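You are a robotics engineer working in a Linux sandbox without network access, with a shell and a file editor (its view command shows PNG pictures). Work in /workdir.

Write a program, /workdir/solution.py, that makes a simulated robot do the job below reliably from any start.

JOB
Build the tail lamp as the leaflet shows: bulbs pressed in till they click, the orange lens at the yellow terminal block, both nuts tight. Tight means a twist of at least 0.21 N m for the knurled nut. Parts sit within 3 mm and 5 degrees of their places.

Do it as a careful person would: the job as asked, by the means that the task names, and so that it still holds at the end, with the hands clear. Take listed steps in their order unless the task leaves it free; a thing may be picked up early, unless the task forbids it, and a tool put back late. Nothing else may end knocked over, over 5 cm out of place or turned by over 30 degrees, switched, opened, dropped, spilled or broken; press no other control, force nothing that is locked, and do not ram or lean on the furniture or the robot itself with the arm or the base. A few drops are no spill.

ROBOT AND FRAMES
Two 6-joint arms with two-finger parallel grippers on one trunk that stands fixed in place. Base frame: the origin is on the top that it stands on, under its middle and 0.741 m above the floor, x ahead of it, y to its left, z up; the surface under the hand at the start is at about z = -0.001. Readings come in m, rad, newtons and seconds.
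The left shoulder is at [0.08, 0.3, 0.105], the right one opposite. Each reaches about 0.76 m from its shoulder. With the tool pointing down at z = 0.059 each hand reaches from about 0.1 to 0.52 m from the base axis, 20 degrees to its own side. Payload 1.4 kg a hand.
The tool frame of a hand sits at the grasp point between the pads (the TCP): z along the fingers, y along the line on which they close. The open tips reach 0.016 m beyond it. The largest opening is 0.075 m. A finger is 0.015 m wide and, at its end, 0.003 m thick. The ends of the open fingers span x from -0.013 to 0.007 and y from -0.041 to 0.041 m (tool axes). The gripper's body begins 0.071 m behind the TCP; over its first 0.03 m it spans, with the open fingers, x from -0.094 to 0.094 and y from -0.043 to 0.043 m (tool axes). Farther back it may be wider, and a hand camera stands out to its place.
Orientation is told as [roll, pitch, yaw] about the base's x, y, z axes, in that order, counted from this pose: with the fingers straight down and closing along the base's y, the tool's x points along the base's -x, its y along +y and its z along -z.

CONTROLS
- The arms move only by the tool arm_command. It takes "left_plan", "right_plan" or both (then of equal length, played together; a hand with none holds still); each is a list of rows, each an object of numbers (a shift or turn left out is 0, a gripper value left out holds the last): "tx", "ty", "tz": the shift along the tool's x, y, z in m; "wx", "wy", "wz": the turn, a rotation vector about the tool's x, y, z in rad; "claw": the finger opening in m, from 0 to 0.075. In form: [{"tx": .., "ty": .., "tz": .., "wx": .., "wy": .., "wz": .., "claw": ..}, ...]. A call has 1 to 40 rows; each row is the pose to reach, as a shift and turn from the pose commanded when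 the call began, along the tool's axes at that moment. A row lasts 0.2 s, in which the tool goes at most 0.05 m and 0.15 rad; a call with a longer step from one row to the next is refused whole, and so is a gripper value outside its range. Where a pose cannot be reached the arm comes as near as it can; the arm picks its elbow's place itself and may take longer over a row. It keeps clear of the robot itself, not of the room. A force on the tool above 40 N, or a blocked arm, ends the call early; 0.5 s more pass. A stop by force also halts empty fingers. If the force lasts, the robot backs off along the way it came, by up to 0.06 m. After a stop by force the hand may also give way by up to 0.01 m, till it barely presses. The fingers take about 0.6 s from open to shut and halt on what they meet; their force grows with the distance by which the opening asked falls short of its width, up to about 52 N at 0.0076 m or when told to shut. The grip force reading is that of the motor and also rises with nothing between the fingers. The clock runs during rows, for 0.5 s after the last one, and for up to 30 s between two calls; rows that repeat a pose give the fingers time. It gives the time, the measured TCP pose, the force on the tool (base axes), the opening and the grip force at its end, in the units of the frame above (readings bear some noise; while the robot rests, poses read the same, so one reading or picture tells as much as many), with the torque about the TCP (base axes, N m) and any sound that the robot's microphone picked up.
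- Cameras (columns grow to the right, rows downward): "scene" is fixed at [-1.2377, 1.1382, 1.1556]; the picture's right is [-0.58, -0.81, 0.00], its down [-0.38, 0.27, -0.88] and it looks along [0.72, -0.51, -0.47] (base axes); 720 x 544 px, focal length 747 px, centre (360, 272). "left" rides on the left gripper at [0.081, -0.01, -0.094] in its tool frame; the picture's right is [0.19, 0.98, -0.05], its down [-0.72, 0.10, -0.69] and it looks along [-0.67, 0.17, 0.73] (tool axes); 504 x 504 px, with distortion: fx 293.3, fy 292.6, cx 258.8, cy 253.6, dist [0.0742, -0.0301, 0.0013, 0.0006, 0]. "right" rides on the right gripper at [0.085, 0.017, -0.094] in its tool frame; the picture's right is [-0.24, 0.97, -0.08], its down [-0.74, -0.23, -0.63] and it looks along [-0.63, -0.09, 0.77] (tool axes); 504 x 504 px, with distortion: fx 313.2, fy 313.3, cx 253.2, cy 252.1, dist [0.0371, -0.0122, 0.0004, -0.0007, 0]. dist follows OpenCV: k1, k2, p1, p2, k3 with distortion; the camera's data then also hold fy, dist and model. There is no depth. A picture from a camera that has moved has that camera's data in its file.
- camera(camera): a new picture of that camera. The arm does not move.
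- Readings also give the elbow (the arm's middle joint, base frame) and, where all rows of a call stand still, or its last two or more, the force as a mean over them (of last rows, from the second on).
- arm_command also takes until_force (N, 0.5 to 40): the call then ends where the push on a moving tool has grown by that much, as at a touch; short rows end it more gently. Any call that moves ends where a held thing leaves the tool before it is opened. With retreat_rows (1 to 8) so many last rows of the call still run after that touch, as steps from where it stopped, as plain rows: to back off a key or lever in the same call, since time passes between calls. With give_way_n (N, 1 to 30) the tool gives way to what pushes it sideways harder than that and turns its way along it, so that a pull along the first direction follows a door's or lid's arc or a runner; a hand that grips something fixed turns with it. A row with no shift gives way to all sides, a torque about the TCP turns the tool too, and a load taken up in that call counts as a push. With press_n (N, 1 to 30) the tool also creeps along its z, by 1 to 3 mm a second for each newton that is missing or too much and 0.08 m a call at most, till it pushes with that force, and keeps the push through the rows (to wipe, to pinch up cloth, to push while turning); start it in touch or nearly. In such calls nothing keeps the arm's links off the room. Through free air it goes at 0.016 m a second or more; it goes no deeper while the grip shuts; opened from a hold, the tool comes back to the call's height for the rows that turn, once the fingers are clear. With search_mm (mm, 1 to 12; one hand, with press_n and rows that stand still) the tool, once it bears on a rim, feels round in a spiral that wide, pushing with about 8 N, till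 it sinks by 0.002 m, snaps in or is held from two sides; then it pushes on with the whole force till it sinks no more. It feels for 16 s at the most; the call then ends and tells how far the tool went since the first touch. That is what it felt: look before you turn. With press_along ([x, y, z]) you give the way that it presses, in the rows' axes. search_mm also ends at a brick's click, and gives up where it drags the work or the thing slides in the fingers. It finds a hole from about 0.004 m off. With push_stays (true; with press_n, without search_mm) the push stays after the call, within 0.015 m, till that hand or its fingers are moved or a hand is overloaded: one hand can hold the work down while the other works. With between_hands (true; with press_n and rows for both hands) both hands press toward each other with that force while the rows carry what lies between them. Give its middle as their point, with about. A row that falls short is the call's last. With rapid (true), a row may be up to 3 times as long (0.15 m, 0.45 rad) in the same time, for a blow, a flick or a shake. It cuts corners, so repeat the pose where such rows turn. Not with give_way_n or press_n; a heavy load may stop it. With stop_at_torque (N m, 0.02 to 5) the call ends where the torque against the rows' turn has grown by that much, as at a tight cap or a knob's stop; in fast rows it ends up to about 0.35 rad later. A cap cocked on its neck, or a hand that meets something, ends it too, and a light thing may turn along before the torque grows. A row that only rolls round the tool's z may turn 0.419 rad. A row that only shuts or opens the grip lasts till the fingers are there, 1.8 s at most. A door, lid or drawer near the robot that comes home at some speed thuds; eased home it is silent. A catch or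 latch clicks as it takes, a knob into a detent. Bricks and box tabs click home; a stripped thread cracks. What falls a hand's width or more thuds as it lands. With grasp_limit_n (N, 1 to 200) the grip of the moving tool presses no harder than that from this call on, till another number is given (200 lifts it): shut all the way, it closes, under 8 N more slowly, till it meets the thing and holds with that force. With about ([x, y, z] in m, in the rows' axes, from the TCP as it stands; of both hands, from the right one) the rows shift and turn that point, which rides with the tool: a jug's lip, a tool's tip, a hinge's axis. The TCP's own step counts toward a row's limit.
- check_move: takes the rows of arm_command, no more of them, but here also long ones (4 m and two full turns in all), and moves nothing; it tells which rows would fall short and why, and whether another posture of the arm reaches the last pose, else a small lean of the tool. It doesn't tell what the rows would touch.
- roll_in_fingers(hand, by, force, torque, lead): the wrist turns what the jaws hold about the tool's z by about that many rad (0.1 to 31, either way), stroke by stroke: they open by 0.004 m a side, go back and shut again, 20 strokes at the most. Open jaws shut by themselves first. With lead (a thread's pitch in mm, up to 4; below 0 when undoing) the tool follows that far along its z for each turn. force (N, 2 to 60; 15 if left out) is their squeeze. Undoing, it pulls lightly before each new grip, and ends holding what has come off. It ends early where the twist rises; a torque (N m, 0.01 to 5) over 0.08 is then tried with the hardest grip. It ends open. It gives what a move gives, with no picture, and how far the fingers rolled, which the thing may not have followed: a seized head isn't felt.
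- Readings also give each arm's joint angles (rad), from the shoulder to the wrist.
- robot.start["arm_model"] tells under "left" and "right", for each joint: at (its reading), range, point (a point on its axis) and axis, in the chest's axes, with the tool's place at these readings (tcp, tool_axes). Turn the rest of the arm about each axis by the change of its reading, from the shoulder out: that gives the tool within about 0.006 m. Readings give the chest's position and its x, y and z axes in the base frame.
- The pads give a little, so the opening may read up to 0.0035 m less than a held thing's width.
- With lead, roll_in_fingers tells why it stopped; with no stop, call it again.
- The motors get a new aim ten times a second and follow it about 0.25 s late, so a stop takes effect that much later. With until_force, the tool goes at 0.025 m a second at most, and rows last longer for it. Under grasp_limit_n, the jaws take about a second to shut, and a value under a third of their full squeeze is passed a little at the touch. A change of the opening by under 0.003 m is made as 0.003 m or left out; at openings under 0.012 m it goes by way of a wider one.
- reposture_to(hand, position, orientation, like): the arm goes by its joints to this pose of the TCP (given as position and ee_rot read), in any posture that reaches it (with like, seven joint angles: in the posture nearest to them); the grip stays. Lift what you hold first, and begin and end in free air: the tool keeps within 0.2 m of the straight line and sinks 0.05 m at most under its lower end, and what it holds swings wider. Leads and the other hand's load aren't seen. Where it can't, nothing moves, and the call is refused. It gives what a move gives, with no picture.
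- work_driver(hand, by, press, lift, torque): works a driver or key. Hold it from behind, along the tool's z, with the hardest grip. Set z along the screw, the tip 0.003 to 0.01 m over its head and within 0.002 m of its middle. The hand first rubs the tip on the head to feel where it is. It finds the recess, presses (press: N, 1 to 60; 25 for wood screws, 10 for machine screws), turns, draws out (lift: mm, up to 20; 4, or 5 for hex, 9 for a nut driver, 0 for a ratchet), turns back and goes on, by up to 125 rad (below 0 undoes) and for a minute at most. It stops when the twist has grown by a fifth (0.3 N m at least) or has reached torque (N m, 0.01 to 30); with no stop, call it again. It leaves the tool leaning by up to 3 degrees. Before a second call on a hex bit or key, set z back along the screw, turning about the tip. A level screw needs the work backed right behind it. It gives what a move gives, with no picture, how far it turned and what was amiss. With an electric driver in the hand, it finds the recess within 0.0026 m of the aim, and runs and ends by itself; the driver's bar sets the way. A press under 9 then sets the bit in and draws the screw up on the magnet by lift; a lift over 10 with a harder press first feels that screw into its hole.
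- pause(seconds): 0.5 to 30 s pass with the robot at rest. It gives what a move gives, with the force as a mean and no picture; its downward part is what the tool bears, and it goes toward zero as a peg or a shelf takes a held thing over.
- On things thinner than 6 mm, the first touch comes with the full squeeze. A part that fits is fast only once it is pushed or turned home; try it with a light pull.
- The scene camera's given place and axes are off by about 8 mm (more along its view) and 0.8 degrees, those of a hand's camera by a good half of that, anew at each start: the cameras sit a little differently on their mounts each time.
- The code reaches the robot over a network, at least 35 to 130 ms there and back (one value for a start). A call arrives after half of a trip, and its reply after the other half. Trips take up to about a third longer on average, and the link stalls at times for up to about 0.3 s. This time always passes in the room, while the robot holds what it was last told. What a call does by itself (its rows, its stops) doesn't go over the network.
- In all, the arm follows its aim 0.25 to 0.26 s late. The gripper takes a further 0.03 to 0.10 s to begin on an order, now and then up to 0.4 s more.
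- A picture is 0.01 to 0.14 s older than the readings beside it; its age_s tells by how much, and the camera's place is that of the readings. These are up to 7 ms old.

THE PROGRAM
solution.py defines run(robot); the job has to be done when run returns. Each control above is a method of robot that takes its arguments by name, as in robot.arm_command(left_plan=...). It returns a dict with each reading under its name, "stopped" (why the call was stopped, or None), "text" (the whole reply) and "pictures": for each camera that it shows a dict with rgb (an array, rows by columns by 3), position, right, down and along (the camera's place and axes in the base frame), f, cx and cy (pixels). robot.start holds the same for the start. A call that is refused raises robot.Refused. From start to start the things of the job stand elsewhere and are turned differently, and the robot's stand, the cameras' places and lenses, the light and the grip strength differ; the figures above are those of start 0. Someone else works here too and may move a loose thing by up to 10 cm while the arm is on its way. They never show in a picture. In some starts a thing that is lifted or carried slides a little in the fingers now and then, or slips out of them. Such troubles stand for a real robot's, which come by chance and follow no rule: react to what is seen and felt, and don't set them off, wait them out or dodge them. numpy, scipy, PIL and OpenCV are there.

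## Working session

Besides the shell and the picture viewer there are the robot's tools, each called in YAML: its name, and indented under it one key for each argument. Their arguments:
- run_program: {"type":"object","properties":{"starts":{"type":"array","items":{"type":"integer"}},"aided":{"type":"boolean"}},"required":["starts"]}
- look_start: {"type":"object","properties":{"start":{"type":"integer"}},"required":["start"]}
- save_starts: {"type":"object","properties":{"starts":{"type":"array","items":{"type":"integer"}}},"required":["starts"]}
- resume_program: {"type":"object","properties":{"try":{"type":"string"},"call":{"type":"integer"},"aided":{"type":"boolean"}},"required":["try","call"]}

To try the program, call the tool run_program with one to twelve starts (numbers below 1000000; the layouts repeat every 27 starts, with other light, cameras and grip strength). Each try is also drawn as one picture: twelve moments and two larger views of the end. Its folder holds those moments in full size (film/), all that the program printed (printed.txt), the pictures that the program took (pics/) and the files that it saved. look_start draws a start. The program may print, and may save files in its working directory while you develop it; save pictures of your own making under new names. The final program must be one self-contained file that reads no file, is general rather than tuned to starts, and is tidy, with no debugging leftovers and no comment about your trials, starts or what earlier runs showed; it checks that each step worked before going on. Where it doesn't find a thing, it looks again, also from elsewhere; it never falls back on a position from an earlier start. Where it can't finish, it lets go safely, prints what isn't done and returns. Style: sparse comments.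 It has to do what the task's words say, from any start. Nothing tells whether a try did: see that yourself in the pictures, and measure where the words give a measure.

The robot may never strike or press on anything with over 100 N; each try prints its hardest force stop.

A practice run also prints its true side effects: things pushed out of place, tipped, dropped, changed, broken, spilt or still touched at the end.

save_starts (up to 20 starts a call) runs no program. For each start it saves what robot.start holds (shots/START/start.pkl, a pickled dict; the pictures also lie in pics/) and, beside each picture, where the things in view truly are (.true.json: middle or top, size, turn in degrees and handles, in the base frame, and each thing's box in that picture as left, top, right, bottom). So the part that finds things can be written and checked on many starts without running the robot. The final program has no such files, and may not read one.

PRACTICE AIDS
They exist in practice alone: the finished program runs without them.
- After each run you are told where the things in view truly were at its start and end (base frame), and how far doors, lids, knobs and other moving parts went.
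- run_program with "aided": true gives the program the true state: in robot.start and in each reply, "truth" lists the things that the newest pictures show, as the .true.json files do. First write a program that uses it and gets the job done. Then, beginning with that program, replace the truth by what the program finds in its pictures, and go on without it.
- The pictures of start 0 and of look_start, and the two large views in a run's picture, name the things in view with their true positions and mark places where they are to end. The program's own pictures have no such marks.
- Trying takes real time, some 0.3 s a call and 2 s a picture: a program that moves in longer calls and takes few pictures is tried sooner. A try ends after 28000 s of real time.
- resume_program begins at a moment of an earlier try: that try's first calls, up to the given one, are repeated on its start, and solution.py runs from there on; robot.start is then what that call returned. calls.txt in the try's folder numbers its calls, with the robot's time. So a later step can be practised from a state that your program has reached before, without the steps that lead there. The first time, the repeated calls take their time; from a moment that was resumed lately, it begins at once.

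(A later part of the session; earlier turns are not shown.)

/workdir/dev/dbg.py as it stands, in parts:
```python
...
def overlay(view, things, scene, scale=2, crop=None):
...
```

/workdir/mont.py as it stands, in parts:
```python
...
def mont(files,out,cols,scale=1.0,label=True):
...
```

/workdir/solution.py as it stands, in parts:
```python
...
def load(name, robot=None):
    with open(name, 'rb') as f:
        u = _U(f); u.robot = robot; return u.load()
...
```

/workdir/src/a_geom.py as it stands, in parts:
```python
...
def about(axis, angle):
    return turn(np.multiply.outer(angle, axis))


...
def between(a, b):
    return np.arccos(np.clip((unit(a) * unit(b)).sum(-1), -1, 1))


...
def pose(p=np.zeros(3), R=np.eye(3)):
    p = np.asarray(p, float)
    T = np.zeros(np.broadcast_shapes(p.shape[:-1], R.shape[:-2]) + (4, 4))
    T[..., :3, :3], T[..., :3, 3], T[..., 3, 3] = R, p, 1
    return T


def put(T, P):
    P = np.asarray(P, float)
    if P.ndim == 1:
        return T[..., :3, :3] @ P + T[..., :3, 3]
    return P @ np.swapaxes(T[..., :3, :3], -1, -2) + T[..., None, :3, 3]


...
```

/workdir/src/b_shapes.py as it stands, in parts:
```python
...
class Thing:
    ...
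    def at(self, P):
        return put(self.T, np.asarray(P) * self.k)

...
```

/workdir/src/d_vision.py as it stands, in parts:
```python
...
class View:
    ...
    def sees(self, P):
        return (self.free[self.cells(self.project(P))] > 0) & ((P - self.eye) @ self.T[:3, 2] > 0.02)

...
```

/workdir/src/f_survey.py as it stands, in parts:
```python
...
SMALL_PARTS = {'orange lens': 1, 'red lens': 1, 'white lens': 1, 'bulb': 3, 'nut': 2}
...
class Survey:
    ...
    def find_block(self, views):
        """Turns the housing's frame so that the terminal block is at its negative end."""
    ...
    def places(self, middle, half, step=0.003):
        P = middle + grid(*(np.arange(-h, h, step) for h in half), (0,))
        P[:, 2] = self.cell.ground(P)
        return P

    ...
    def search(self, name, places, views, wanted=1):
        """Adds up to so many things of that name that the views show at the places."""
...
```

```bash
cd /workdir && cat src/e_cell.py
```

```text
# ---------------------------------------------------------------- the two arms among the things

def bearing(azimuth, tilt):
    return np.array([np.cos(azimuth) * np.sin(tilt), np.sin(azimuth) * np.sin(tilt), np.cos(tilt)])


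class Cell:
    """Where things are, and how to move and look without touching them."""
    BLIND_FLOOR = 0.09

    def __init__(self, robot):
        self.robot = robot
        self.left, self.right = self.arms = Arm(robot, 'left'), Arm(robot, 'right')
        self.k = MM
        self.things = []
        self.housing = self.board = self.block = self.leaflet = None
        self.floor = self.BLIND_FLOOR

    def other(self, arm):
        return self.right if arm is self.left else self.left

    @property
    def table(self):
        return self.board.at(-BOARD * Z)[2]

    def ground(self, P):
        """The height of the board or table under each of the points."""
        on_board = (np.abs(self.board.local(P)[..., :2]) < SHAPES['board'][1].half).all(-1)
        return np.where(on_board, self.board.T[2, 3], self.table)

    def add(self, kind, T, name=None):
        self.things.append(Thing(kind, T, self.k, name))
        return self.things[-1]

    def loaded_balls(self, arm, q, gap):
        centres, radii = arm.balls(q, gap)
        if arm.held is None:
            return centres, radii
        load = LOAD_BALLS[arm.held.kind] * self.k
        return np.concatenate([centres, put(arm.tool_at(q) @ arm.grip, load[:, :3])], -2), np.r_[radii, load[:, 3]]

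    def clearance(self, arm, q, gap, ignore=(), floor=None, loaded=True):
        """The least room round the arm for each of the postures q; room round the robot itself counts less."""
        centres, radii = self.loaded_balls(arm, q, gap) if loaded else arm.balls(q, gap)
        room = (centres[..., 2] - radii)[:, radii < 0.04].min(1) - (self.floor if floor is None else floor)
        for thing in self.things:
            if thing is not arm.held and thing not in ignore:
                near = norm(centres - thing.pivot, axis=-1) < thing.reach + 0.07
                gaps = np.full(near.shape, 0.07)
                gaps[near] = thing.distance(centres[near])
                room = np.minimum(room, (gaps - radii).min(1))
        upper = put(arm.links(q)[1], arm.points[1:3])
        hand = radii < 0.04
        own = to_segment(centres[:, hand], upper[:, :1], upper[:, 1:]) - 0.046
        foot = to_segment(centres[:, hand], arm.base, arm.base + 0.1 * Z) - 0.065
        mast = to_segment(centres, 0 * Z, Z) - 0.065
        room = np.min([room, (np.minimum(own, foot) - radii[hand]).min(1), (mast - radii).min(1)], 0)
        other = self.other(arm)
        theirs, their_radii = other.balls(other.q, other.gap)
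        pick = lambda r: (r > 0.005) | (np.arange(len(r)) % 3 == 0)
        mine, its = pick(radii), pick(their_radii)
        apart = norm(centres[:, mine, None] - theirs[its], axis=-1) - radii[mine, None] - their_radii[its]
        return np.minimum(room, apart.min((1, 2)) - 0.02)

    def route(self, arm, goal, gap):
        """A clear way in joint space, over raised waypoints if need be."""
        floor = min(self.floor, arm.tool[2, 3] - 0.03, arm.tool_at(goal)[2, 3] - 0.03)
        ends = self.clearance(arm, np.array([arm.q, goal]), gap, floor=floor)

        def raised(q, by):
            T = shifted(arm.tool_at(q), by * Z)
            return np.clip(arm.joints_for(T), arm.limits[:, 0] + [0, 0, 0.4, 0, 0, 0] + 0.05, arm.limits[:, 1] - 0.05)

        def detours():
            yield []
            for up, down in ((0, 0.04), (0.04, 0), (0.04, 0.04), (0.08, 0.08), (0.13, 0.13)):
                yield [raised(arm.q, up), raised(goal, down)]
            for _ in range(60):
                middle = (arm.q + goal) / 2 + RNG.normal(size=6) * 0.35
                yield [raised(arm.q, RNG.uniform(0, 0.06)), raised(middle, 0.05), raised(goal, RNG.uniform(0, 0.06))]

        best = (-np.inf, None)
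        for via in detours():
            stops = [arm.q] + via + [goal]
            way = np.vstack([np.linspace(a, b, int(np.abs(b - a).max() / 0.04) + 2) for a, b in zip(stops, stops[1:])])
            gone = np.r_[0, np.cumsum(np.abs(np.diff(way, axis=0)).max(1))]
            wanted = np.minimum(0.014, np.minimum(ends[0] + 0.05 * gone, ends[1] + 0.05 * (gone[-1] - gone)) - 0.002)
            spare = (self.clearance(arm, way, gap, floor=floor) - wanted).min()
            if spare > max(best[0], -0.008) and self.allowed(arm, way):
                best = (spare, way)
                if spare >= 0:
                    break
        return best[1]

    def allowed(self, arm, way):
        rows = arm.rows(way[np.linspace(0, len(way) - 1, min(len(way), 16)).astype(int)][1:])
        try:
            return 'fall short' not in self.robot.check_move(**{arm.side + '_plan': rows})['text']
        except self.robot.Refused:
            return False

    def travel(self, arm, goals, gap=None):
        """Goes to the first of the postures that a clear way leads to, and returns its index."""
        for index, goal in enumerate(np.reshape(goals, (-1, 6))[:4]):
            way = self.route(arm, goal, max(arm.gap, gap or 0))
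            if way is not None:
                if not arm.follow(way, 0.12 if arm.held else 0.17, claw=gap):
                    raise Setback(f'the {arm.side} arm was stopped on its way')
                return index
        raise Setback(f'the {arm.side} arm has no clear way')

    def park(self, arm):
        side = np.sign(arm.base[1])
        headings = side * np.array([0.9, 0.6, 1.2]) if arm is self.left else np.array([0.2, 0, -0.3])
        R = about(Z, headings)
        goals = arm.joints_for(pose(arm.base + R @ [0.25, 0, 0.13], R @ FINGERS_DOWN))
        if np.abs(goals - arm.q).max(1).min() > 0.1:
            self.travel(arm, goals)

    def blank_view(self, arm, picture):
        view = View(picture)
        view.arm, view.q, view.gap = arm, arm.q + arm.play, arm.gap
        view.T = arm.tool @ arm.mount
        for hull in hand_hulls(arm.gap):
            view.blank(put(arm.tool, hull), arm.mask_margin)
        return view

    def photo(self, arm):
        picture = self.robot.camera(camera=arm.side)['pictures'][arm.side]
        view, other = self.blank_view(arm, picture), self.other(arm)
        for hull in hand_hulls(other.gap):
            view.blank(put(other.tool, hull), 4)
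        for centre, r in zip(*other.balls(other.q, other.gap)):
            if r > 0.011:
                view.blank(centre + r * circle(0 * Z, 1)[1] @ swing(Z, centre - view.eye).T, 1)
        return view

    def vantages(self, arm, points, toward, distance, loose=0.3, ignore=()):
        """Postures from which the camera sees the points from about that side and distance, the best first."""
        points = np.reshape(points, (-1, 3))
        target, n = points.mean(0), 5000
        sides = unit(unit(toward) + RNG.normal(size=(n, 3)) * RNG.uniform(0.05, 0.8, (n, 1)))
        stretch, off = RNG.normal(size=n) * 0.2, RNG.normal(size=(n, 3)) * [0.2, 0.15, 0]
        rays = unit([0, -0.36, 1] + off)
        cameras = pose(target + sides * distance * np.exp(stretch)[:, None],
                       turn(sides * RNG.uniform(-np.pi, np.pi, (n, 1))) @ swing(rays, -sides))
        q = arm.joints_for(cameras @ inv(arm.mount))
        cost = (between(sides, toward) / loose) ** 2 + (stretch / 0.2) ** 2 + (norm(off, axis=1) / 0.3) ** 2
        cost += 0.3 * ((q - arm.q) ** 2).sum(1)
        keep = np.flatnonzero(arm.leeway(q) > 0.08)
        frame = self.blank_view(arm, self.robot.start['pictures'][arm.side])
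        roomy = cv2.erode(frame.free, np.ones((21, 21), np.uint8))
        cost[keep] += 12 * (1 - roomy[frame.cells(frame.lens(put(inv(cameras[keep]), points)))].mean(1))
        keep, chosen = keep[np.argsort(cost[keep])], []
        for first in range(0, len(keep), 60):
            batch = keep[first:first + 60]
            chosen += list(batch[self.clearance(arm, q[batch], arm.gap) > 0.014])
            if len(chosen) > 25:
                break
        blockers = [thing for thing in self.things if thing not in ignore]
        for i in chosen[:60]:
            frame.T = cameras[i]
            cost[i] += 8 * (1 - unhidden(frame, points, blockers).mean())
        return q[sorted(chosen[:60], key=lambda i: cost[i])]

    def look(self, arm, points, toward=Z, distance=0.2, **options):
        self.travel(arm, self.vantages(arm, points, toward, distance, **options))
        return self.photo(arm)

    def camera_doubt(self, view, joints=np.eye(6) * 0.002 ** 2):
        J = view.arm.jacobian(view.q, view.eye)
        return J @ joints @ J.T + spread(0.3 * MM, 0.3 * MM, 0.001, 0.001)

    def anchor(self, views):
        fit([self.housing, self.board], views, self.things, {view: self.camera_doubt(view) for view in views}, (3, 2, 1.5))

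    def register(self, view, landmarks, doubt):
        """Finds the camera's pose from the landmarks in its picture; returns their support and its covariance."""
        start, results = view.T, []
        for M in [np.eye(4)] + likely_motions(landmarks, [view], landmarks, doubt, view.eye):
            view.T = inv(M) @ start
            left = fit(landmarks, [view], self.things, {view: 4 * doubt})[view]
            shares, counts = np.array([support(thing, [view], self.things) for thing in landmarks]).T
            results.append(((shares - 0.25) @ counts, shares @ counts / (counts.sum() + 10), view.T, left))
        _, share, view.T, left = max(results, key=lambda result: result[0])
        return share, left


class Calibration:
    """Finds the housing and its board and, from views of them, the errors of the joints and camera mounts."""
    OFFSETS = [0.003, 0.012, 0.012, 0.04, 0.035, 0.045]
    STAND = [0.01, 0.005, 0.003, 0.006, 0.018, 0.015]
    MOUNT = np.diag([0.003, 0.003, 0.006, 0.007, 0.007, 0.007]) ** 2

    def __init__(self, cell):
        self.cell, self.views, self.sightings = cell, [], []
        self.mounts = {}
        for arm in cell.arms:
            R = np.kron(np.eye(2), arm.mount[:3, :3])
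            self.mounts[arm] = (arm.mount, R @ self.MOUNT @ R.T)
        self.x = np.zeros(41)

    def run(self):
        cell = self.cell
        self.find_housing()
        for arm in cell.arms:
            home = np.arctan2(*(arm.base - cell.housing.pivot)[1::-1])
            cell.park(cell.other(arm))
            for azimuth, tilt, distance, x, y in self.tour(arm):
                spots = cell.housing.pivot + [x, y, 0] + np.outer([-0.09, 0, 0.09], cell.housing.T[:3, 0])
                self.sight(cell.look(arm, spots, bearing(home + azimuth, tilt), distance))
            arm.mask_margin = 2
            if cell.board is None:
                self.find_board()
            self.refine()
        for arm in cell.arms:
            if sum(view.arm is arm for view, *_ in self.sightings) < 5:
                raise Setback(f'the {arm.side} arm could not be calibrated')

    def tour(self, arm):
        if arm is self.cell.left:
            return [(0, 0.4, 0.25, 0, 0), (1.3, 0.5, 0.25, 0, 0), (-1.3, 0.4, 0.27, 0, 0.03), (0.5, 0.8, 0.2, 0.04, 0),
                    (0.6, 0.4, 0.3, 0.08, 0.14), (-1.5, 0.8, 0.2, 0, 0), (1.8, 0.8, 0.22, 0, 0.05),
                    (0, 0, 0.18, 0, -0.03), (2.0, 0.4, 0.27, 0.06, 0.15), (-0.7, 0.5, 0.28, 0.05, 0.12)]
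        return [(0, 0.5, 0.27, 0, 0), (0.8, 0.7, 0.26, 0, 0), (-0.8, 0.7, 0.26, 0.02, 0), (0, 1.0, 0.3, 0.03, 0),
                (0, 0.3, 0.2, 0, -0.06), (0.6, 1.0, 0.22, 0, -0.03), (-0.7, 1.0, 0.22, 0.02, -0.03),
                (0.1, 0.75, 0.36, 0.04, -0.03), (-1.4, 0.4, 0.24, 0.03, -0.05), (1.4, 0.4, 0.24, 0.03, -0.05)]

    def find_housing(self):
        cell = self.cell
        housing = Thing('housing', np.eye(4), MM)
        for x, y in ((0.26, 0.17), (0.3, 0.3), (0.28, 0.05), (0.38, 0.17), (0.25, 0.42), (0.2, 0.15)):
            view = cell.look(cell.left, grid((x - 0.05, x + 0.05), (y - 0.15, y, y + 0.15), (0.02,)), Z, 0.3)
            places = grid(x + np.arange(-0.12, 0.12, 0.005), y + np.arange(-0.14, 0.14, 0.005), (0.003,))
            guesses = []
            for yaw in np.radians(np.arange(-130, -49, 4)):
                housing.T = pose(R=about(Z, yaw))
                scores = sweep(housing, places, [view], [], 4, tile=0.3)
                guesses += [(scores[i], pose(places[i], about(Z, yaw))) for i in peaks(places, scores, 0.025, 3)]
            doubt, starts = spread(0.008, 0.018, 0.04, 0.03), []
            for _, housing.T in sorted(guesses, key=lambda guess: -guess[0])[:8]:
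                starts += [M @ housing.T for M in likely_motions([housing], [view], [], doubt, housing.pivot, count=2)]
            if best_fit(housing, starts, [view], [], doubt) > 0.6 and support(housing, [view], [])[1] > 120:
                cell.housing = housing
                cell.things.append(housing)
                self.origin = pose(housing.T[:3, 3], about(Z, np.arctan2(housing.T[1, 0], housing.T[0, 0])))
                cell.leaflet = cell.add('leaflet', self.origin @ pose([0.05, 0.235, -0.01], about(X, LEAFLET_LEAN)))
                self.views.append(view)
                self.record(view)
                return self.solve()
        raise Setback('the housing was not found')

    def find_board(self):
        cell = self.cell
        views = [view for view, *_ in self.sightings]
        board, mat, guesses = Thing('board', cell.housing.T, cell.k), SHAPES['board'][0], []
        places = cell.housing.at(grid(np.arange(-120, 120, 4), np.arange(-120, 120, 4), (0,)))
        for yaw in np.radians(np.arange(-9, 10, 3)):
            poses, scores = pose(places, about(Z, yaw) @ cell.housing.T[:3, :3]), 0
            inner, outer = (put(poses, (mat.P + d * mat.N)[::3] * cell.k) for d in (-6, 6))
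            for view in views:
                a, b = (greenness(view.image[view.cells(view.project(P))]) for P in (inner, outer))
                scores = scores + (np.clip(a - b, -0.2, 0.2) * view.sees(outer) * view.sees(inner)).sum(1)
            guesses.append((scores.max(), poses[scores.argmax()]))
        board.T = max(guesses, key=lambda guess: guess[0])[1]
        for view in self.views:
            view.T = view.arm.tool_at(view.q) @ view.arm.mount
        doubts = {board: spread(0.005, 0, 0, 0.03), **dict.fromkeys(self.views, spread(0.003, 0.003, 0.012, 0.012))}
        fit([cell.housing, board], self.views, cell.things, doubts, (9, 7, 5, 3, 2))
        if support(board, views, cell.things)[0] < 0.4:
            raise Setback('the board was not found')
        cell.board = board
        cell.things.append(board)

    @property
    def landmarks(self):
        return [thing for thing in (self.cell.housing, self.cell.board) if thing]

    def sight(self, view):
        self.views.append(view)
        q = view.q + view.arm.sag(view.q)
        poses = np.array([self.seen_from_housing(x, view.arm, q) for x in self.x + 1e-5 * np.eye(len(self.x))])
        poses[:, :3, 3] *= self.cell.k
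        J = twist_of(self.cell.housing.T @ poses @ inv(view.T), view.eye).T / 1e-5
        doubt = 2 * J @ self.covariance @ J.T + 4 * self.cell.camera_doubt(view)
        self.cell.register(view, self.landmarks, doubt)
        self.record(view)
        self.solve()

    def record(self, view):
        cell = self.cell
        share, count = support(cell.housing, [view], cell.things)
        if share < 0.55 or count < (30 if cell.board else 80):
            return
        left = fit(self.landmarks, [view], cell.things, {view: spread(0.02, 0.02, 0.1, 0.1)}, (2, 1.5))[view]
        relative = inv(cell.housing.T) @ view.T
        relative[:3, 3] /= cell.k
        doubt = left + cell.camera_doubt(view, np.eye(6) * 0.0012 ** 2)
        self.sightings.append((view, view.q + view.arm.sag(view.q), relative, inv(np.linalg.cholesky(doubt))))

    def unpack(self, x):
        housing = twist(np.r_[x[:3], 0, 0, x[3]], self.origin[:3, 3]) @ self.origin
        return housing, MM * (1 + x[4]), dict(zip(self.cell.arms, x[5:].reshape(2, 3, 6)))

    def chain(self, arm, errors):
        mount = self.mounts[arm][0]
        return twist(errors[0], arm.base), errors[1], twist(errors[2], mount[:3, 3]) @ mount

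    def seen_from_housing(self, x, arm, q):
        housing, k, errors = self.unpack(x)
        stand, offset, mount = self.chain(arm, errors[arm])
        relative = inv(housing) @ stand @ arm.forward(q + offset) @ mount
        relative[:3, 3] /= k
        return relative

    def misfit(self, x):
        housing, k, errors = self.unpack(x)
        terms = [x[:4] / 0.1, [(housing[2, 3] - 0.004) / 0.015, x[4] / 0.05]]
        for arm, error in errors.items():
            stand, offset, mount = self.chain(arm, error)
            terms += [error[0] / self.STAND, error[1] / self.OFFSETS,
                      np.linalg.solve(np.linalg.cholesky(self.mounts[arm][1]), error[2])]
            own = [sighting[1:] for sighting in self.sightings if sighting[0].arm is arm]
            if own:
                q, relative, white = map(np.array, zip(*own))
                relative[:, :3, 3] *= k
                seen, expected = housing @ relative, stand @ arm.forward(q + offset) @ mount
                miss = np.einsum('nij,nj->ni', white, np.c_[(seen - expected)[:, :3, 3], turn_of(seen @ inv(expected))])
                terms.append((miss / (1 + (miss ** 2).sum(1, keepdims=True) / 25) ** 0.35).ravel())
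        return np.concatenate(terms)

    def solve(self):
        cell = self.cell
        result = least_squares(self.misfit, self.x, x_scale=0.01, max_nfev=25, ftol=1e-4)
        self.x, self.covariance = result.x, inv(result.jac.T @ result.jac)
        housing, k, errors = self.unpack(self.x)
        if cell.board:
            relative = inv(cell.housing.T) @ cell.board.T
            cell.board.T, cell.board.k = housing @ pose(relative[:3, 3] * k / cell.k, relative[:3, :3]), k
        cell.housing.T, cell.housing.k, cell.k = housing, k, k
        for arm in cell.arms:
            arm.stand, arm.offset, arm.mount = self.chain(arm, errors[arm])

    def refine(self):
        cell = self.cell
        for _ in range(2):
            for view in self.views:
                view.T = view.arm.tool_at(view.q) @ view.arm.mount
            doubts = {view: spread(0.005, 0.005, 0.02, 0.02) for view in self.views}
            fit(self.landmarks, self.views, cell.things, {cell.board: spread(0.003, 0, 0, 0.01), **doubts})
            self.sightings = []
            for view in self.views:
                self.record(view)
            self.solve()
```

```bash
cd /workdir && cat src/f_survey.py dev/dbg.py dev/r_cal3.py dev/t14.py dev/t18.py mont.py
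```

```text
# ---------------------------------------------------------------- finding the parts

def ring(r, z, n=8):
    a = np.arange(n) * 2 * np.pi / n
    return np.c_[r * np.cos(a), r * np.sin(a), np.full(n, z)]


def patches(z):
    return grid((-95, -84, -28, 28, 84, 95), (-19, 19), (z,))


MARKS = {**{f'{tint} lens': [(tint, ring(11, 27))] for tint in ('orange', 'red', 'white')},
         'nut': [('brass', ring(8, 16.3))], 'bulb': [('white', ring(8.5, 34))],
         'reflector': [], 'gasket': [('cork', patches(6.2))], 'bezel': [('black', patches(5))]}
SMALL_PARTS = {'orange lens': 1, 'red lens': 1, 'white lens': 1, 'bulb': 3, 'nut': 2}


def credit(thing, views, scene):
    """From 0 to 1, how well outline and colours bear the thing out."""
    share, count = support(thing, views, scene)
    for tint, P in MARKS[thing.name]:
        shares, counts = tint_share(tint, thing.at(P), views, scene + [thing])
        share *= min(1, (shares @ counts + 1) / (counts.sum() + 1) / 0.6)
    return share * min(1, count / 25)


class Survey:
    def __init__(self, cell):
        self.cell = cell

    def glance(self, arm, point, toward=Z, distance=0.23, size=0.06):
        cell = self.cell
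        view = cell.look(arm, point + ring(size, 0, 6), toward, distance, loose=0.45)
        cell.anchor([view])
        return view

    def find_block(self, views):
        """Turns the housing's frame so that the terminal block is at its negative end."""
        housing, spots = self.cell.housing, BLOCK + grid((-10, 0, 10), (-4, 2), (0,))
        here, there = (tint_share('brass', housing.at(spots * [s, s, 1]), views, [housing])[0].mean() for s in (1, -1))
        if abs(here - there) < 0.2:
            raise Setback('the yellow terminal block was not found')
        if there > here:
            housing.T = housing.T @ pose(R=about(Z, np.pi))
        self.cell.block = self.cell.add('block', housing.T)

    def find_leaflet(self, views):
        cell, guesses = self.cell, []
        leaflet, others = Thing('leaflet', np.eye(4), MM), [cell.housing]
        places = cell.board.at(grid(np.arange(0, 400, 4), np.arange(135, 300, 4), (2 - BOARD,)))
        for yaw in np.radians(np.arange(-6, 7, 2)):
            leaflet.T = pose(R=about(Z, yaw) @ cell.board.T[:3, :3] @ about(X, LEAFLET_LEAN))
            scores = sweep(leaflet, places, views, others, 2.5, tile=0.2)
            guesses += [(scores[i], shifted(leaflet.T, places[i])) for i in peaks(places, scores, 0.03, 2)]
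        starts = [T for _, T in sorted(guesses, key=lambda guess: -guess[0])[:4]]
        if best_fit(leaflet, starts, views, others, spread(0.004, 0.002, 0.01, 0.02)) > 0.35:
            cell.leaflet.T = leaflet.T

    def places(self, middle, half, step=0.003):
        P = middle + grid(*(np.arange(-h, h, step) for h in half), (0,))
        P[:, 2] = self.cell.ground(P)
        return P

    def proposals(self, name, places, views):
        cell, kind = self.cell, name.split()[-1]
        probe = Thing('glass' if kind == 'bulb' else kind, np.eye(4), cell.k)
        tint, mark = ('white', 0 * Z) if kind == 'bulb' else (MARKS[name][0][0], MARKS[name][0][1][0] * cell.k)
        if kind == 'bulb':
            places = np.vstack([places + z * cell.k * Z for z in (GLASS_R, 18, GLASS)])
        for other in cell.things:
            places = places[other.distance(places + probe.pivot) > 0.003]
        shares, counts = tint_share(tint, places + mark, views, cell.things)
        places = places[shares >= 0.5]
        if not len(places):
            return []
        scores = sweep(probe, places, views, cell.things, 2.5)
        return [pose(places[i]) for i in peaks(places, scores, 0.014, 12 if kind == 'bulb' else 6) if scores[i] > 0.08]

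    def orient_bulb(self, bulb, views):
        """With the glass where it is, finds which way the brass base points."""
        scene, glass, results = [t for t in self.cell.things if t is not bulb], bulb.pivot, []
        axes = [Z] + [bearing(*a) for a in grid(np.arange(20) * np.pi / 10, np.radians((55, 80, 100)))]
        for axis in axes:
            bulb.T = pose(glass - GLASS * bulb.k * axis, swing(Z, axis))
            spots = bulb.at(grid((-3, 3), (-3, 3), (3, 7, 11)))
            shares, counts = tint_share('brass', spots, views, [Thing('glass', pose(glass), 1.15 * bulb.k)] + scene)
            brass = (shares @ counts + 2) / (counts.sum() + 4)
            edges = sum(view.evidence(*view.normals(*outline(bulb, view, scene)), 1.5).sum() for view in views)
            if bulb.T[2, 3] > self.cell.table - 0.004:
                results.append((brass * (edges + 1), bulb.T))
        return [T for _, T in sorted(results, key=lambda result: -result[0])[:3]]

    def search(self, name, places, views, wanted=1):
        """Adds up to so many things of that name that the views show at the places."""
        cell, found = self.cell, []
        for T in self.proposals(name, places, views):
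            thing = Thing(name.split()[-1], T, cell.k, name)
            near = sorted((v for v in views if v.sees(T[:3, 3])), key=lambda v: norm(v.eye - T[:3, 3]))[:6]
            starts = [T]
            if name == 'bulb':
                glass = Thing('glass', T, cell.k)
                if best_fit(glass, starts, near, cell.things, spread(0.003, 0.004, 0, 0)) < 0.35:
                    continue
                thing.T = shifted(glass.T, -GLASS * cell.k * Z)
                starts = self.orient_bulb(thing, near)
            else:
                starts += [M @ T for M in likely_motions([thing], near, cell.things, spread(0.002, 0.004, 0.12, 0),
                                                         thing.pivot, 600, 1)] if near else []
            if near and starts:
                best_fit(thing, starts, near, cell.things, spread(0.003, 0.004, 0.12, 0.12 * (name == 'bulb')))
                found.append((credit(thing, near, cell.things) * len(near) / (len(near) + 0.3), thing))
        taken = []
        for merit, thing in sorted(found, key=lambda entry: -entry[0]):
            thing.merit = merit
            if len(taken) < wanted and merit > 0.5 and all(t.distance(thing.pivot) > 0.006 for t in taken):
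                taken.append(thing)
        self.last = found
        cell.things += taken
        return taken



# ======== dev only
import pickle, time, os, sys, traceback
np.set_printoptions(suppress=True, linewidth=200, precision=2)
def overlay(view, things, scene, scale=2, crop=None):
    im = cv2.resize(np.uint8(view.rgb[..., ::-1]), None, fx=scale, fy=scale, interpolation=cv2.INTER_CUBIC)
    im = (255 * (im / 255.) ** 0.8).astype(np.uint8)
    m = cv2.resize(view.free, None, fx=scale, fy=scale, interpolation=cv2.INTER_NEAREST)
    cv2.drawContours(im, cv2.findContours(m, cv2.RETR_LIST, cv2.CHAIN_APPROX_SIMPLE)[0], -1, (255, 255, 0), 1)
    for t in things:
        P, _ = outline(t, view, scene)
        col = {'housing': (0, 0, 255), 'board': (255, 0, 255), 'leaflet': (255, 0, 255)}.get(t.kind, (255, 60, 0) if t.reach < .05 else (0, 255, 0))
        for p in view.project(P): cv2.circle(im, tuple(np.round(((p + .5) * scale - .5) * 16).astype(int)), 16, col, -1, cv2.LINE_AA, 4)
    if crop is not None:
        c = np.clip(view.project(crop[0]), 0, 503) * scale
        im = cv2.getRectSubPix(im, (crop[1], crop[1]), (float(c[0]), float(c[1])))
    return im
def _vget(self):
    d = dict(self.__dict__); d['maps'] = {}; d['distances'] = None; d.pop('image'); d['free'] = np.packbits(d['free']); return d
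def _vset(self, d):
    self.__dict__.update(d); self.image = cv2.GaussianBlur(self.rgb.astype(np.float32), (0, 0), 0.7); self.free = np.unpackbits(self.free).reshape(self.rgb.shape[:2])
View.__getstate__, View.__setstate__ = _vget, _vset
class _P(pickle.Pickler):
    def persistent_id(self, o):
        if o is self.robot: return 'robot'
        if isinstance(o, type) and globals().get(o.__name__) is o and o.__module__ == View.__module__: return 'cls:' + o.__name__
class _U(pickle.Unpickler):
    def persistent_load(self, k): return self.robot if k == 'robot' else globals()[k[4:]]
def dump(obj, robot, name):
    with open(name, 'wb') as f:
        p = _P(f); p.robot = robot; p.dump(obj)
def load(name, robot=None):
    with open(name, 'rb') as f:
        u = _U(f); u.robot = robot; return u.load()
def say(*a):
    with open('log.txt', 'a') as f: print(*a, file=f)
def run(robot):
    cell = Cell(robot); cal = Calibration(cell); views = []; pv = []; truth = list(robot.start['truth'])
    _c = robot.camera
    def camera(**k):
        r = _c(**k); truth.extend(r.get('truth', [])); return r
    robot.camera = camera
    try:
        cal.run(); sv = Survey(cell)
        sv.find_leaflet(cal.views[11:])
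        for x, y, a in ((505, 0, 0), (505, 60, 1.5), (505, -40, -1.5), (505, 20, 3.1)):
            pv.append(sv.glance(cell.right, cell.board.at([x, y, 10]), bearing(a, .35), .27, .11))
        cell.park(cell.right)
        for x, y in ((-190, -40), (-160, 110), (-30, 110), (130, 80)):
            views.append(sv.glance(cell.left, cell.board.at([x, y, 10])))
    except Exception: traceback.print_exc()
    truth = list({(t['name'], tuple(t['centre'])): t for t in truth}.values())
    dump((cell, cal, dict(robot.start, truth=truth), views, pv), robot, 'state.pkl')
    print(len(cal.views), len(cal.sightings), cell.k * 420, cell.board.local(cell.housing.T[:3, 3]), time.process_time())
import sys; sys.path.insert(0,'/workdir')
from solution import *
import solution
from mont import mont
def truth_things(cell,truth):
    T={t['name']:t for t in truth}; h=T['lamp housing']; k=cell.k
    H=pose(h['centre'][:2]+[h['foot_top_z'][0]],about(Z,np.radians(h['yaw'])))@pose([0,8*k,0]); M=cell.housing.T@inv(H)
    out=[]
    for t in truth:
        kind=t['name'].split()[-1]
        if kind in('lens','nut'): out.append(Thing(kind,M@pose(t['centre'][:2]+[t['foot_top_z'][0]]),k,t['name']))
        if kind=='bulb':
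            if t['tilt']<5: out.append(Thing(kind,M@pose(t['centre'][:2]+[t['foot_top_z'][0]]),k))
            else: print(t)
    return out,M
if __name__=='__main__':
    ims=[]
    for st in (45,12):
        cell,cal,start=load(f'dev/st{st}.pkl')
        parts,M=truth_things(cell,start['truth']); block=Thing('block',cell.housing.T,cell.k)
        scene=cell.things+parts+[block]
        for t in parts:
            V=sorted([v for v in cal.views if len(outline(t,v,scene)[0])>.9*len(t.edges(v.eye)[0])],key=lambda v:norm(v.eye-t.pivot))[:12]
            if len(V)<3: continue
            track(t,V[:4],scene,spread(.003,.002,.02,0)); fit([t],V,scene,{t:spread(.003,.002,.05,0)})
            print(t.name,cell.board.local(t.T[:3,3]),t.axis*1e3,support(t,V,scene),len(V))
            ims+=[overlay(v,[t],scene,3 if t.kind=='lens' else 5,(t.pivot,300)) for v in V[:3]]
    mont(ims[:30],'v/a.png',6)
import sys; sys.path.insert(0,'/workdir'); sys.path.insert(0,'/workdir/dev')
from t14 import *
for st in (4,45,12,33):
    cell,cal,start=load(f'dev/st{st}.pkl'); k=cell.k
    cal.views=cal.views[:21]; cal.sightings=cal.sightings[:11]; cell.things.remove(cell.board); t=time.time(); cal.find_board()
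    L=cell.leaflet=Thing('leaflet',np.eye(4),MM)
    sv=Survey(cell); sv.find_block(cal.views); sv.find_leaflet(cal.views[11:]); print(L.at([0,151,0])*1e3,support(L,cal.views,[]),[t['centre'] for t in start['truth'] if 'leaf' in t['name']],time.time()-t)
import sys,cv2,numpy as np
def mont(files,out,cols,scale=1.0,label=True):
    ims=[]
    for f in files:
        im=cv2.imread(f) if isinstance(f,str) else f
        im=cv2.resize(im,None,fx=scale,fy=scale,interpolation=cv2.INTER_AREA if scale<1 else cv2.INTER_CUBIC)
        if label and isinstance(f,str): cv2.putText(im,'/'.join(f.split('/')[-3:]).replace('pics/','').replace('.png',''),(3,14),0,0.45,(0,255,255),1)
        ims.append(im)
    h=max(i.shape[0] for i in ims);w=max(i.shape[1] for i in ims)
    rows=(len(ims)+cols-1)//cols
    M=np.zeros((rows*h,cols*w,3),np.uint8)
    for k,i in enumerate(ims): M[k//cols*h:k//cols*h+i.shape[0],k%cols*w:k%cols*w+i.shape[1]]=i
    cv2.imwrite(out,M)
if __name__=='__main__':
    mont(sys.argv[4:],sys.argv[1],int(sys.argv[2]),float(sys.argv[3]))
```

```bash
cd /workdir && ls runs | tail -12 && ls runs/014_start5 && cat runs/014_start5/printed.txt && OMP_NUM_THREADS=1 python3 -c "
from solution import *
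cell,cal,start,views,pv=load('runs/014_start5/state.pkl')
for t in start['truth']: print(t)
"; ls start0/pics
```

```text
009_start4
009_start5
010_start12
010_start33
010_start4
010_start45
014_start0
014_start10
014_start12
014_start5
014_start7
014_start8
calls.txt
film
film.png
pics
printed.txt
solution.py
state.pkl
21 20 0.4184892026193905 [ 70.1  -65.21   0.  ] 13.436908761
{'name': 'lamp housing', 'centre': [0.282, 0.136, 0.035], 'size': [0.261, 0.076, 0.055], 'yaw': -95.0, 'tilt': 0, 'foot_top_z': [0.008, 0.063]}
{'name': 'reflector plate', 'centre': [0.244, -0.298, 0.019], 'size': [0.255, 0.056, 0.004], 'yaw': -95.0, 'tilt': 0, 'foot_top_z': [0.017, 0.021]}
{'name': 'cork gasket', 'centre': [0.318, -0.302, 0.02], 'size': [0.255, 0.056, 0.006], 'yaw': 87.0, 'tilt': 0, 'foot_top_z': [0.017, 0.023]}
{'name': 'lamp bezel', 'centre': [0.392, -0.312, 0.018], 'size': [0.255, 0.056, 0.008], 'yaw': 85.0, 'tilt': 0, 'foot_top_z': [0.014, 0.022]}
{'name': 'red lens', 'centre': [0.477, 0.256, 0.022], 'size': [0.049, 0.049, 0.028], 'yaw': -10.0, 'tilt': 0, 'foot_top_z': [0.008, 0.036]}
{'name': 'white lens', 'centre': [0.396, 0.111, 0.022], 'size': [0.049, 0.049, 0.028], 'yaw': 103.0, 'tilt': 0, 'foot_top_z': [0.008, 0.036]}
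{'name': 'push-in bulb', 'centre': [0.317, 0.313, 0.026], 'size': [0.022, 0.022, 0.036], 'yaw': 53.0, 'tilt': 0, 'foot_top_z': [0.008, 0.044]}
{'name': 'push-in bulb', 'centre': [0.35, 0.325, 0.018], 'size': [0.022, 0.022, 0.036], 'yaw': -150.0, 'tilt': 80, 'foot_top_z': [0.001, 0.034]}
{'name': 'push-in bulb', 'centre': [0.548, 0.349, 0.01], 'size': [0.022, 0.022, 0.036], 'yaw': -128.0, 'tilt': 80, 'foot_top_z': [-0.008, 0.028]}
{'name': 'knurled nut', 'centre': [0.322, 0.423, 0.009], 'size': [0.026, 0.026, 0.016], 'yaw': 39.0, 'tilt': 10, 'foot_top_z': [-0.002, 0.02]}
{'name': 'knurled nut', 'centre': [0.436, 0.388, 0.016], 'size': [0.026, 0.026, 0.016], 'yaw': -129.0, 'tilt': 0, 'foot_top_z': [0.008, 0.024]}
{'name': 'plate board', 'centre': [0.313, -0.304, 0.008], 'size': [0.317, 0.241, 0.017], 'yaw': -95.0, 'tilt': 0, 'foot_top_z': [0.0, 0.017]}
{'name': 'lamp board', 'centre': [0.361, 0.199, 0.008], 'size': [0.418, 0.259, 0.017], 'yaw': -95.0, 'tilt': 0, 'foot_top_z': [0.0, 0.017]}
{'name': 'tail lamp leaflet', 'centre': [0.631, -0.063, 0.133], 'size': [0.42, 0.193, 0.265], 'yaw': -96.0, 'tilt': 0, 'foot_top_z': [0.0, 0.265]}
{'name': 'orange lens', 'centre': [0.388, 0.03, 0.022], 'size': [0.049, 0.049, 0.028], 'yaw': 129.0, 'tilt': 0, 'foot_top_z': [0.008, 0.036]}
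000_left.json
000_left.png
000_right.json
000_right.png
000_scene.json
000_scene.png
```

View /workdir/start0/pics/000_scene.png

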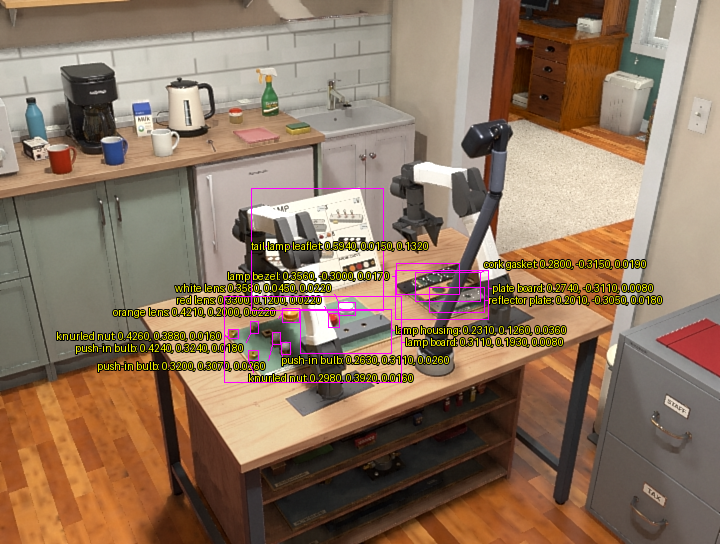

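```bash
cd /workdir && cat > dev/t20.py <<'EOF'
import sys; sys.path.insert(0,'/workdir'); sys.path.insert(0,'/workdir/dev')
from t14 import *
def gauge(cell,truth):
    T={t['name']:t for t in truth}; h=T['lamp housing']; k=cell.k
    H=pose(h['centre'][:2]+[h['foot_top_z'][0]],about(Z,np.radians(h['yaw'])))@pose([0,8*k,0]); return cell.housing.T@inv(H)
if __name__=='__main__':
  for st in map(int,sys.argv[1:]):
    cell,cal,start,views,pv=load(f'runs/014_start{st}/state.pkl'); k=cell.k
    M=gauge(cell,start['truth'])
    sv=Survey(cell); sv.find_block(cal.views)
    V=[v for v,*_ in cal.sightings if v.arm is cell.left]+views
    P=sv.places(cell.board.at([0,30,0]),(.2,.28)); t=time.time(); ims=[]
    print('START',st)
    for name,n in SMALL_PARTS.items():
        got=sv.search(name,P,V,n)
        tr=[put(M,x['centre']) for x in start['truth'] if x['name'].endswith(name)]
        for g in got:
            c=g.at([0,0,{'lens':14,'nut':8,'bulb':18}[g.kind]])
            e=min((c-x for x in tr),key=norm)
            print('  ',name,round(g.merit,2),e*1e3,'tilt',round(np.degrees(between(g.axis,Z))))
            v=min((v for v in V if v.sees(g.pivot)),key=lambda v:norm(v.eye-g.pivot))
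            ims.append(overlay(v,[g],cell.things,3,(g.pivot,200)))
        print('     rest',[round(m,2) for m,th in sv.last if th not in got and all(norm(th.pivot-g.pivot)>.01 for g in got)], 'MISSING' if len(got)<n else '')
    print(time.time()-t)
    mont(ims,f'v/s{st}.png',8)
EOF
OMP_NUM_THREADS=1 python3 dev/t20.py 0 5 7 > /tmp/a.txt & OMP_NUM_THREADS=1 python3 dev/t20.py 8 10 12 > /tmp/b.txt; wait; cat /tmp/a.txt /tmp/b.txt; python3 mont.py v/a.png 1 1 v/s{0,5,7,8,10,12}.png
```

```text
START 0
   orange lens 0.8 [-0.31  0.2   0.05] tilt 1
     rest [np.float64(0.2)] 
   red lens 0.84 [-0.09  0.23 -0.54] tilt 0
     rest [] 
   white lens 0.81 [ 0.42 -0.31 -0.29] tilt 1
     rest [np.float32(0.17), np.float32(0.22), np.float32(0.19), np.float32(0.14)] 
   bulb 0.84 [-0.62 -0.99  1.26] tilt 1
   bulb 0.82 [-1.   -0.69  0.97] tilt 3
   bulb 0.82 [-0.38 -0.32  0.63] tilt 82
     rest [np.float32(0.57), np.float32(0.47), np.float32(0.38), np.float32(0.41)] 
   nut 0.84 [-0.71 -0.07 -0.29] tilt 2
   nut 0.83 [-0.05  0.21  0.19] tilt 2
     rest [np.float64(0.16), np.float64(0.06), np.float64(0.25), np.float64(0.19)] 
10.106374979019165
START 5
   orange lens 0.8 [1.32 0.02 0.15] tilt 0
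     rest [np.float64(0.21)] 
   red lens 0.82 [-0.27  1.82  0.2 ] tilt 0
     rest [] 
   white lens 0.79 [0.47 0.55 0.14] tilt 0
     rest [np.float64(0.13), np.float64(0.11), np.float64(0.21), np.float64(0.29), np.float32(0.25)] 
   bulb 0.86 [-1.56  0.38  1.45] tilt 2
   bulb 0.77 [-1.43  2.82  1.72] tilt 80
   bulb 0.76 [-2.04  1.3   0.74] tilt 79
     rest [np.float32(0.47), np.float32(0.46), np.float32(0.34)] 
   nut 0.84 [-1.54  2.57  0.52] tilt 1
   nut 0.76 [-2.18  0.64  0.93] tilt 11
     rest [np.float32(0.32), np.float32(0.28), np.float32(0.3), np.float32(0.34)] 
9.022686243057251
START 7
   orange lens 0.79 [-0.06 -0.67  0.35] tilt 0
     rest [np.float64(0.01), np.float64(0.12), np.float32(0.26), np.float64(0.18)] 
     rest [np.float32(0.48), np.float32(0.39)] MISSING
   white lens 0.81 [-0.23 -0.11  0.56] tilt 1
     rest [np.float32(0.24), np.float32(0.2), np.float32(0.21), np.float64(0.14), np.float32(0.2)] 
   bulb 0.84 [-0.65 -0.36  2.09] tilt 1
   bulb 0.84 [-0.34 -0.58  1.92] tilt 3
   bulb 0.8 [-0.84 -0.46  0.88] tilt 78
     rest [np.float32(0.52), np.float32(0.34), np.float32(0.5), np.float32(0.37), np.float64(0.39)] 
   nut 0.85 [ 0.19 -0.29  1.51] tilt 13
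   nut 0.85 [-0.4  -0.59  0.29] tilt 2
     rest [np.float32(0.31), np.float32(0.22), np.float32(0.21)] 
12.346585512161255
START 8
   orange lens 0.8 [0.1  0.18 0.88] tilt 1
     rest [np.float64(0.02), np.float32(0.36), np.float64(0.08), np.float64(0.01), np.float64(0.07)] 
     rest [np.float32(0.47), np.float32(0.4)] MISSING
   white lens 0.69 [ 0.64 -0.3   1.13] tilt 2
     rest [np.float64(0.16), np.float64(0.18), np.float32(0.17), np.float64(0.16), np.float32(0.15)] 
   bulb 0.83 [-1.38  0.95  1.18] tilt 77
   bulb 0.82 [-2.07  0.02  2.44] tilt 1
   bulb 0.78 [-1.65  0.66  2.56] tilt 2
     rest [np.float32(0.51), np.float32(0.43), np.float32(0.34), np.float32(0.31), np.float32(0.4)] 
   nut 0.82 [-1.73  0.64  1.16] tilt 1
   nut 0.79 [-0.32  2.13  0.38] tilt 2
     rest [np.float32(0.25), np.float32(0.27), np.float64(0.01), np.float32(0.18)] 
12.54195237159729
START 10
   orange lens 0.78 [0.2  0.62 0.34] tilt 1
     rest [np.float64(0.27), np.float64(0.02), np.float64(0.14), np.float64(0.22), np.float32(0.21)] 
     rest [np.float32(0.4), np.float32(0.39)] MISSING
   white lens 0.82 [0.12 0.81 0.59] tilt 1
     rest [np.float32(0.17), np.float64(0.12), np.float32(0.22), np.float32(0.22), np.float64(0.07)] 
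   bulb 0.81 [0.89 1.62 0.69] tilt 77
   bulb 0.81 [0.21 0.54 1.43] tilt 78
   bulb 0.8 [-1.29  0.71  1.54] tilt 7
     rest [np.float32(0.38), np.float32(0.38), np.float32(0.39), np.float32(0.35)] 
   nut 0.85 [0.02 1.57 1.22] tilt 2
   nut 0.82 [0.12 2.39 1.19] tilt 4
     rest [np.float32(0.28), np.float32(0.27), np.float32(0.31), np.float32(0.25)] 
10.153477907180786
START 12
   orange lens 0.81 [-0.38  1.52  0.16] tilt 1
     rest [np.float32(0.18), np.float32(0.28), np.float32(0.26), np.float64(0.19), np.float64(0.06)] 
   red lens 0.84 [ 0.29  1.63 -0.02] tilt 0
     rest [] 
   white lens 0.8 [ 1.27  1.67 -0.16] tilt 0
     rest [np.float32(0.29), np.float64(0.16), np.float32(0.23), np.float64(0.06)] 
   bulb 0.86 [-1.56  0.66  1.86] tilt 2
   bulb 0.85 [-1.13  1.22  0.7 ] tilt 79
   bulb 0.85 [-0.93  2.67  0.94] tilt 81
     rest [np.float64(0.25), np.float64(0.22), np.float32(0.46), np.float32(0.27), np.float32(0.48), np.float32(0.48), np.float32(0.4), np.float32(0.44)] 
   nut 0.87 [-1.58  1.64  0.57] tilt 1
   nut 0.83 [-2.23  0.77  0.12] tilt 1
     rest [np.float32(0.24), np.float32(0.3), np.float32(0.23), np.float32(0.13)] 
13.515659093856812
```

View /workdir/v/a.png

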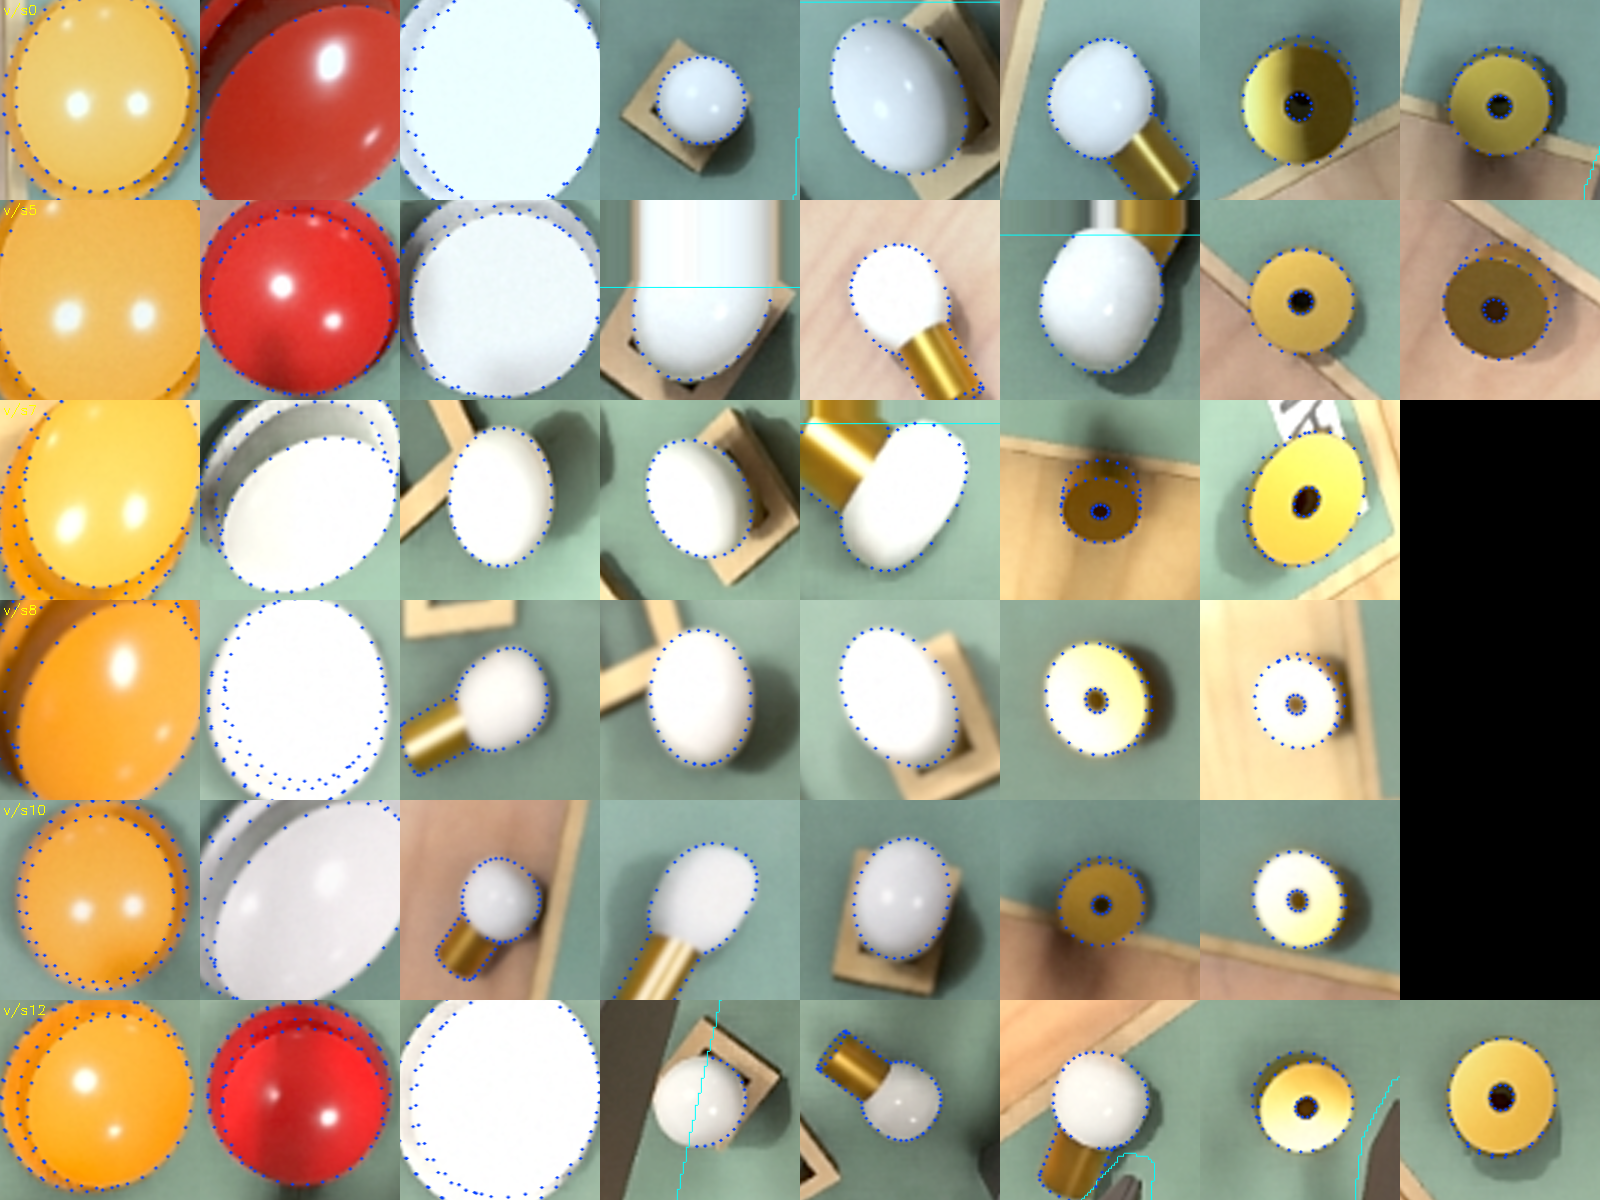

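```bash
cd /workdir && cat > dev/t21.py <<'EOF'
from t20 import *
ims=[]
for st in (7,8,10):
    cell,cal,start,views,pv=load(f'runs/014_start{st}/state.pkl'); k=cell.k
    M=gauge(cell,start['truth'])
    V=[v for v,*_ in cal.sightings if v.arm is cell.left]+views
    t=[x for x in start['truth'] if x['name']=='red lens'][0]; print(t)
    c=put(M,t['centre'])
    for v in sorted((v for v in V if v.sees(c)),key=lambda v:norm(v.eye-c))[:5]: ims.append(overlay(v,[],cell.things,2,(c,300)))
mont(ims,'v/b.png',5)
EOF
OMP_NUM_THREADS=1 PYTHONPATH=dev python3 dev/t21.py
```

```text
Traceback (most recent call last):
  File "/workdir/dev/t21.py", line 1, in <module>
    from t20 import *
  File "/workdir/dev/t20.py", line 2, in <module>
    from t14 import *
  File "/workdir/dev/t14.py", line 2, in <module>
    from solution import *
  File "/workdir/solution.py", line 8, in <module>
    import cv2
ModuleNotFoundError: No module named 'cv2'
```

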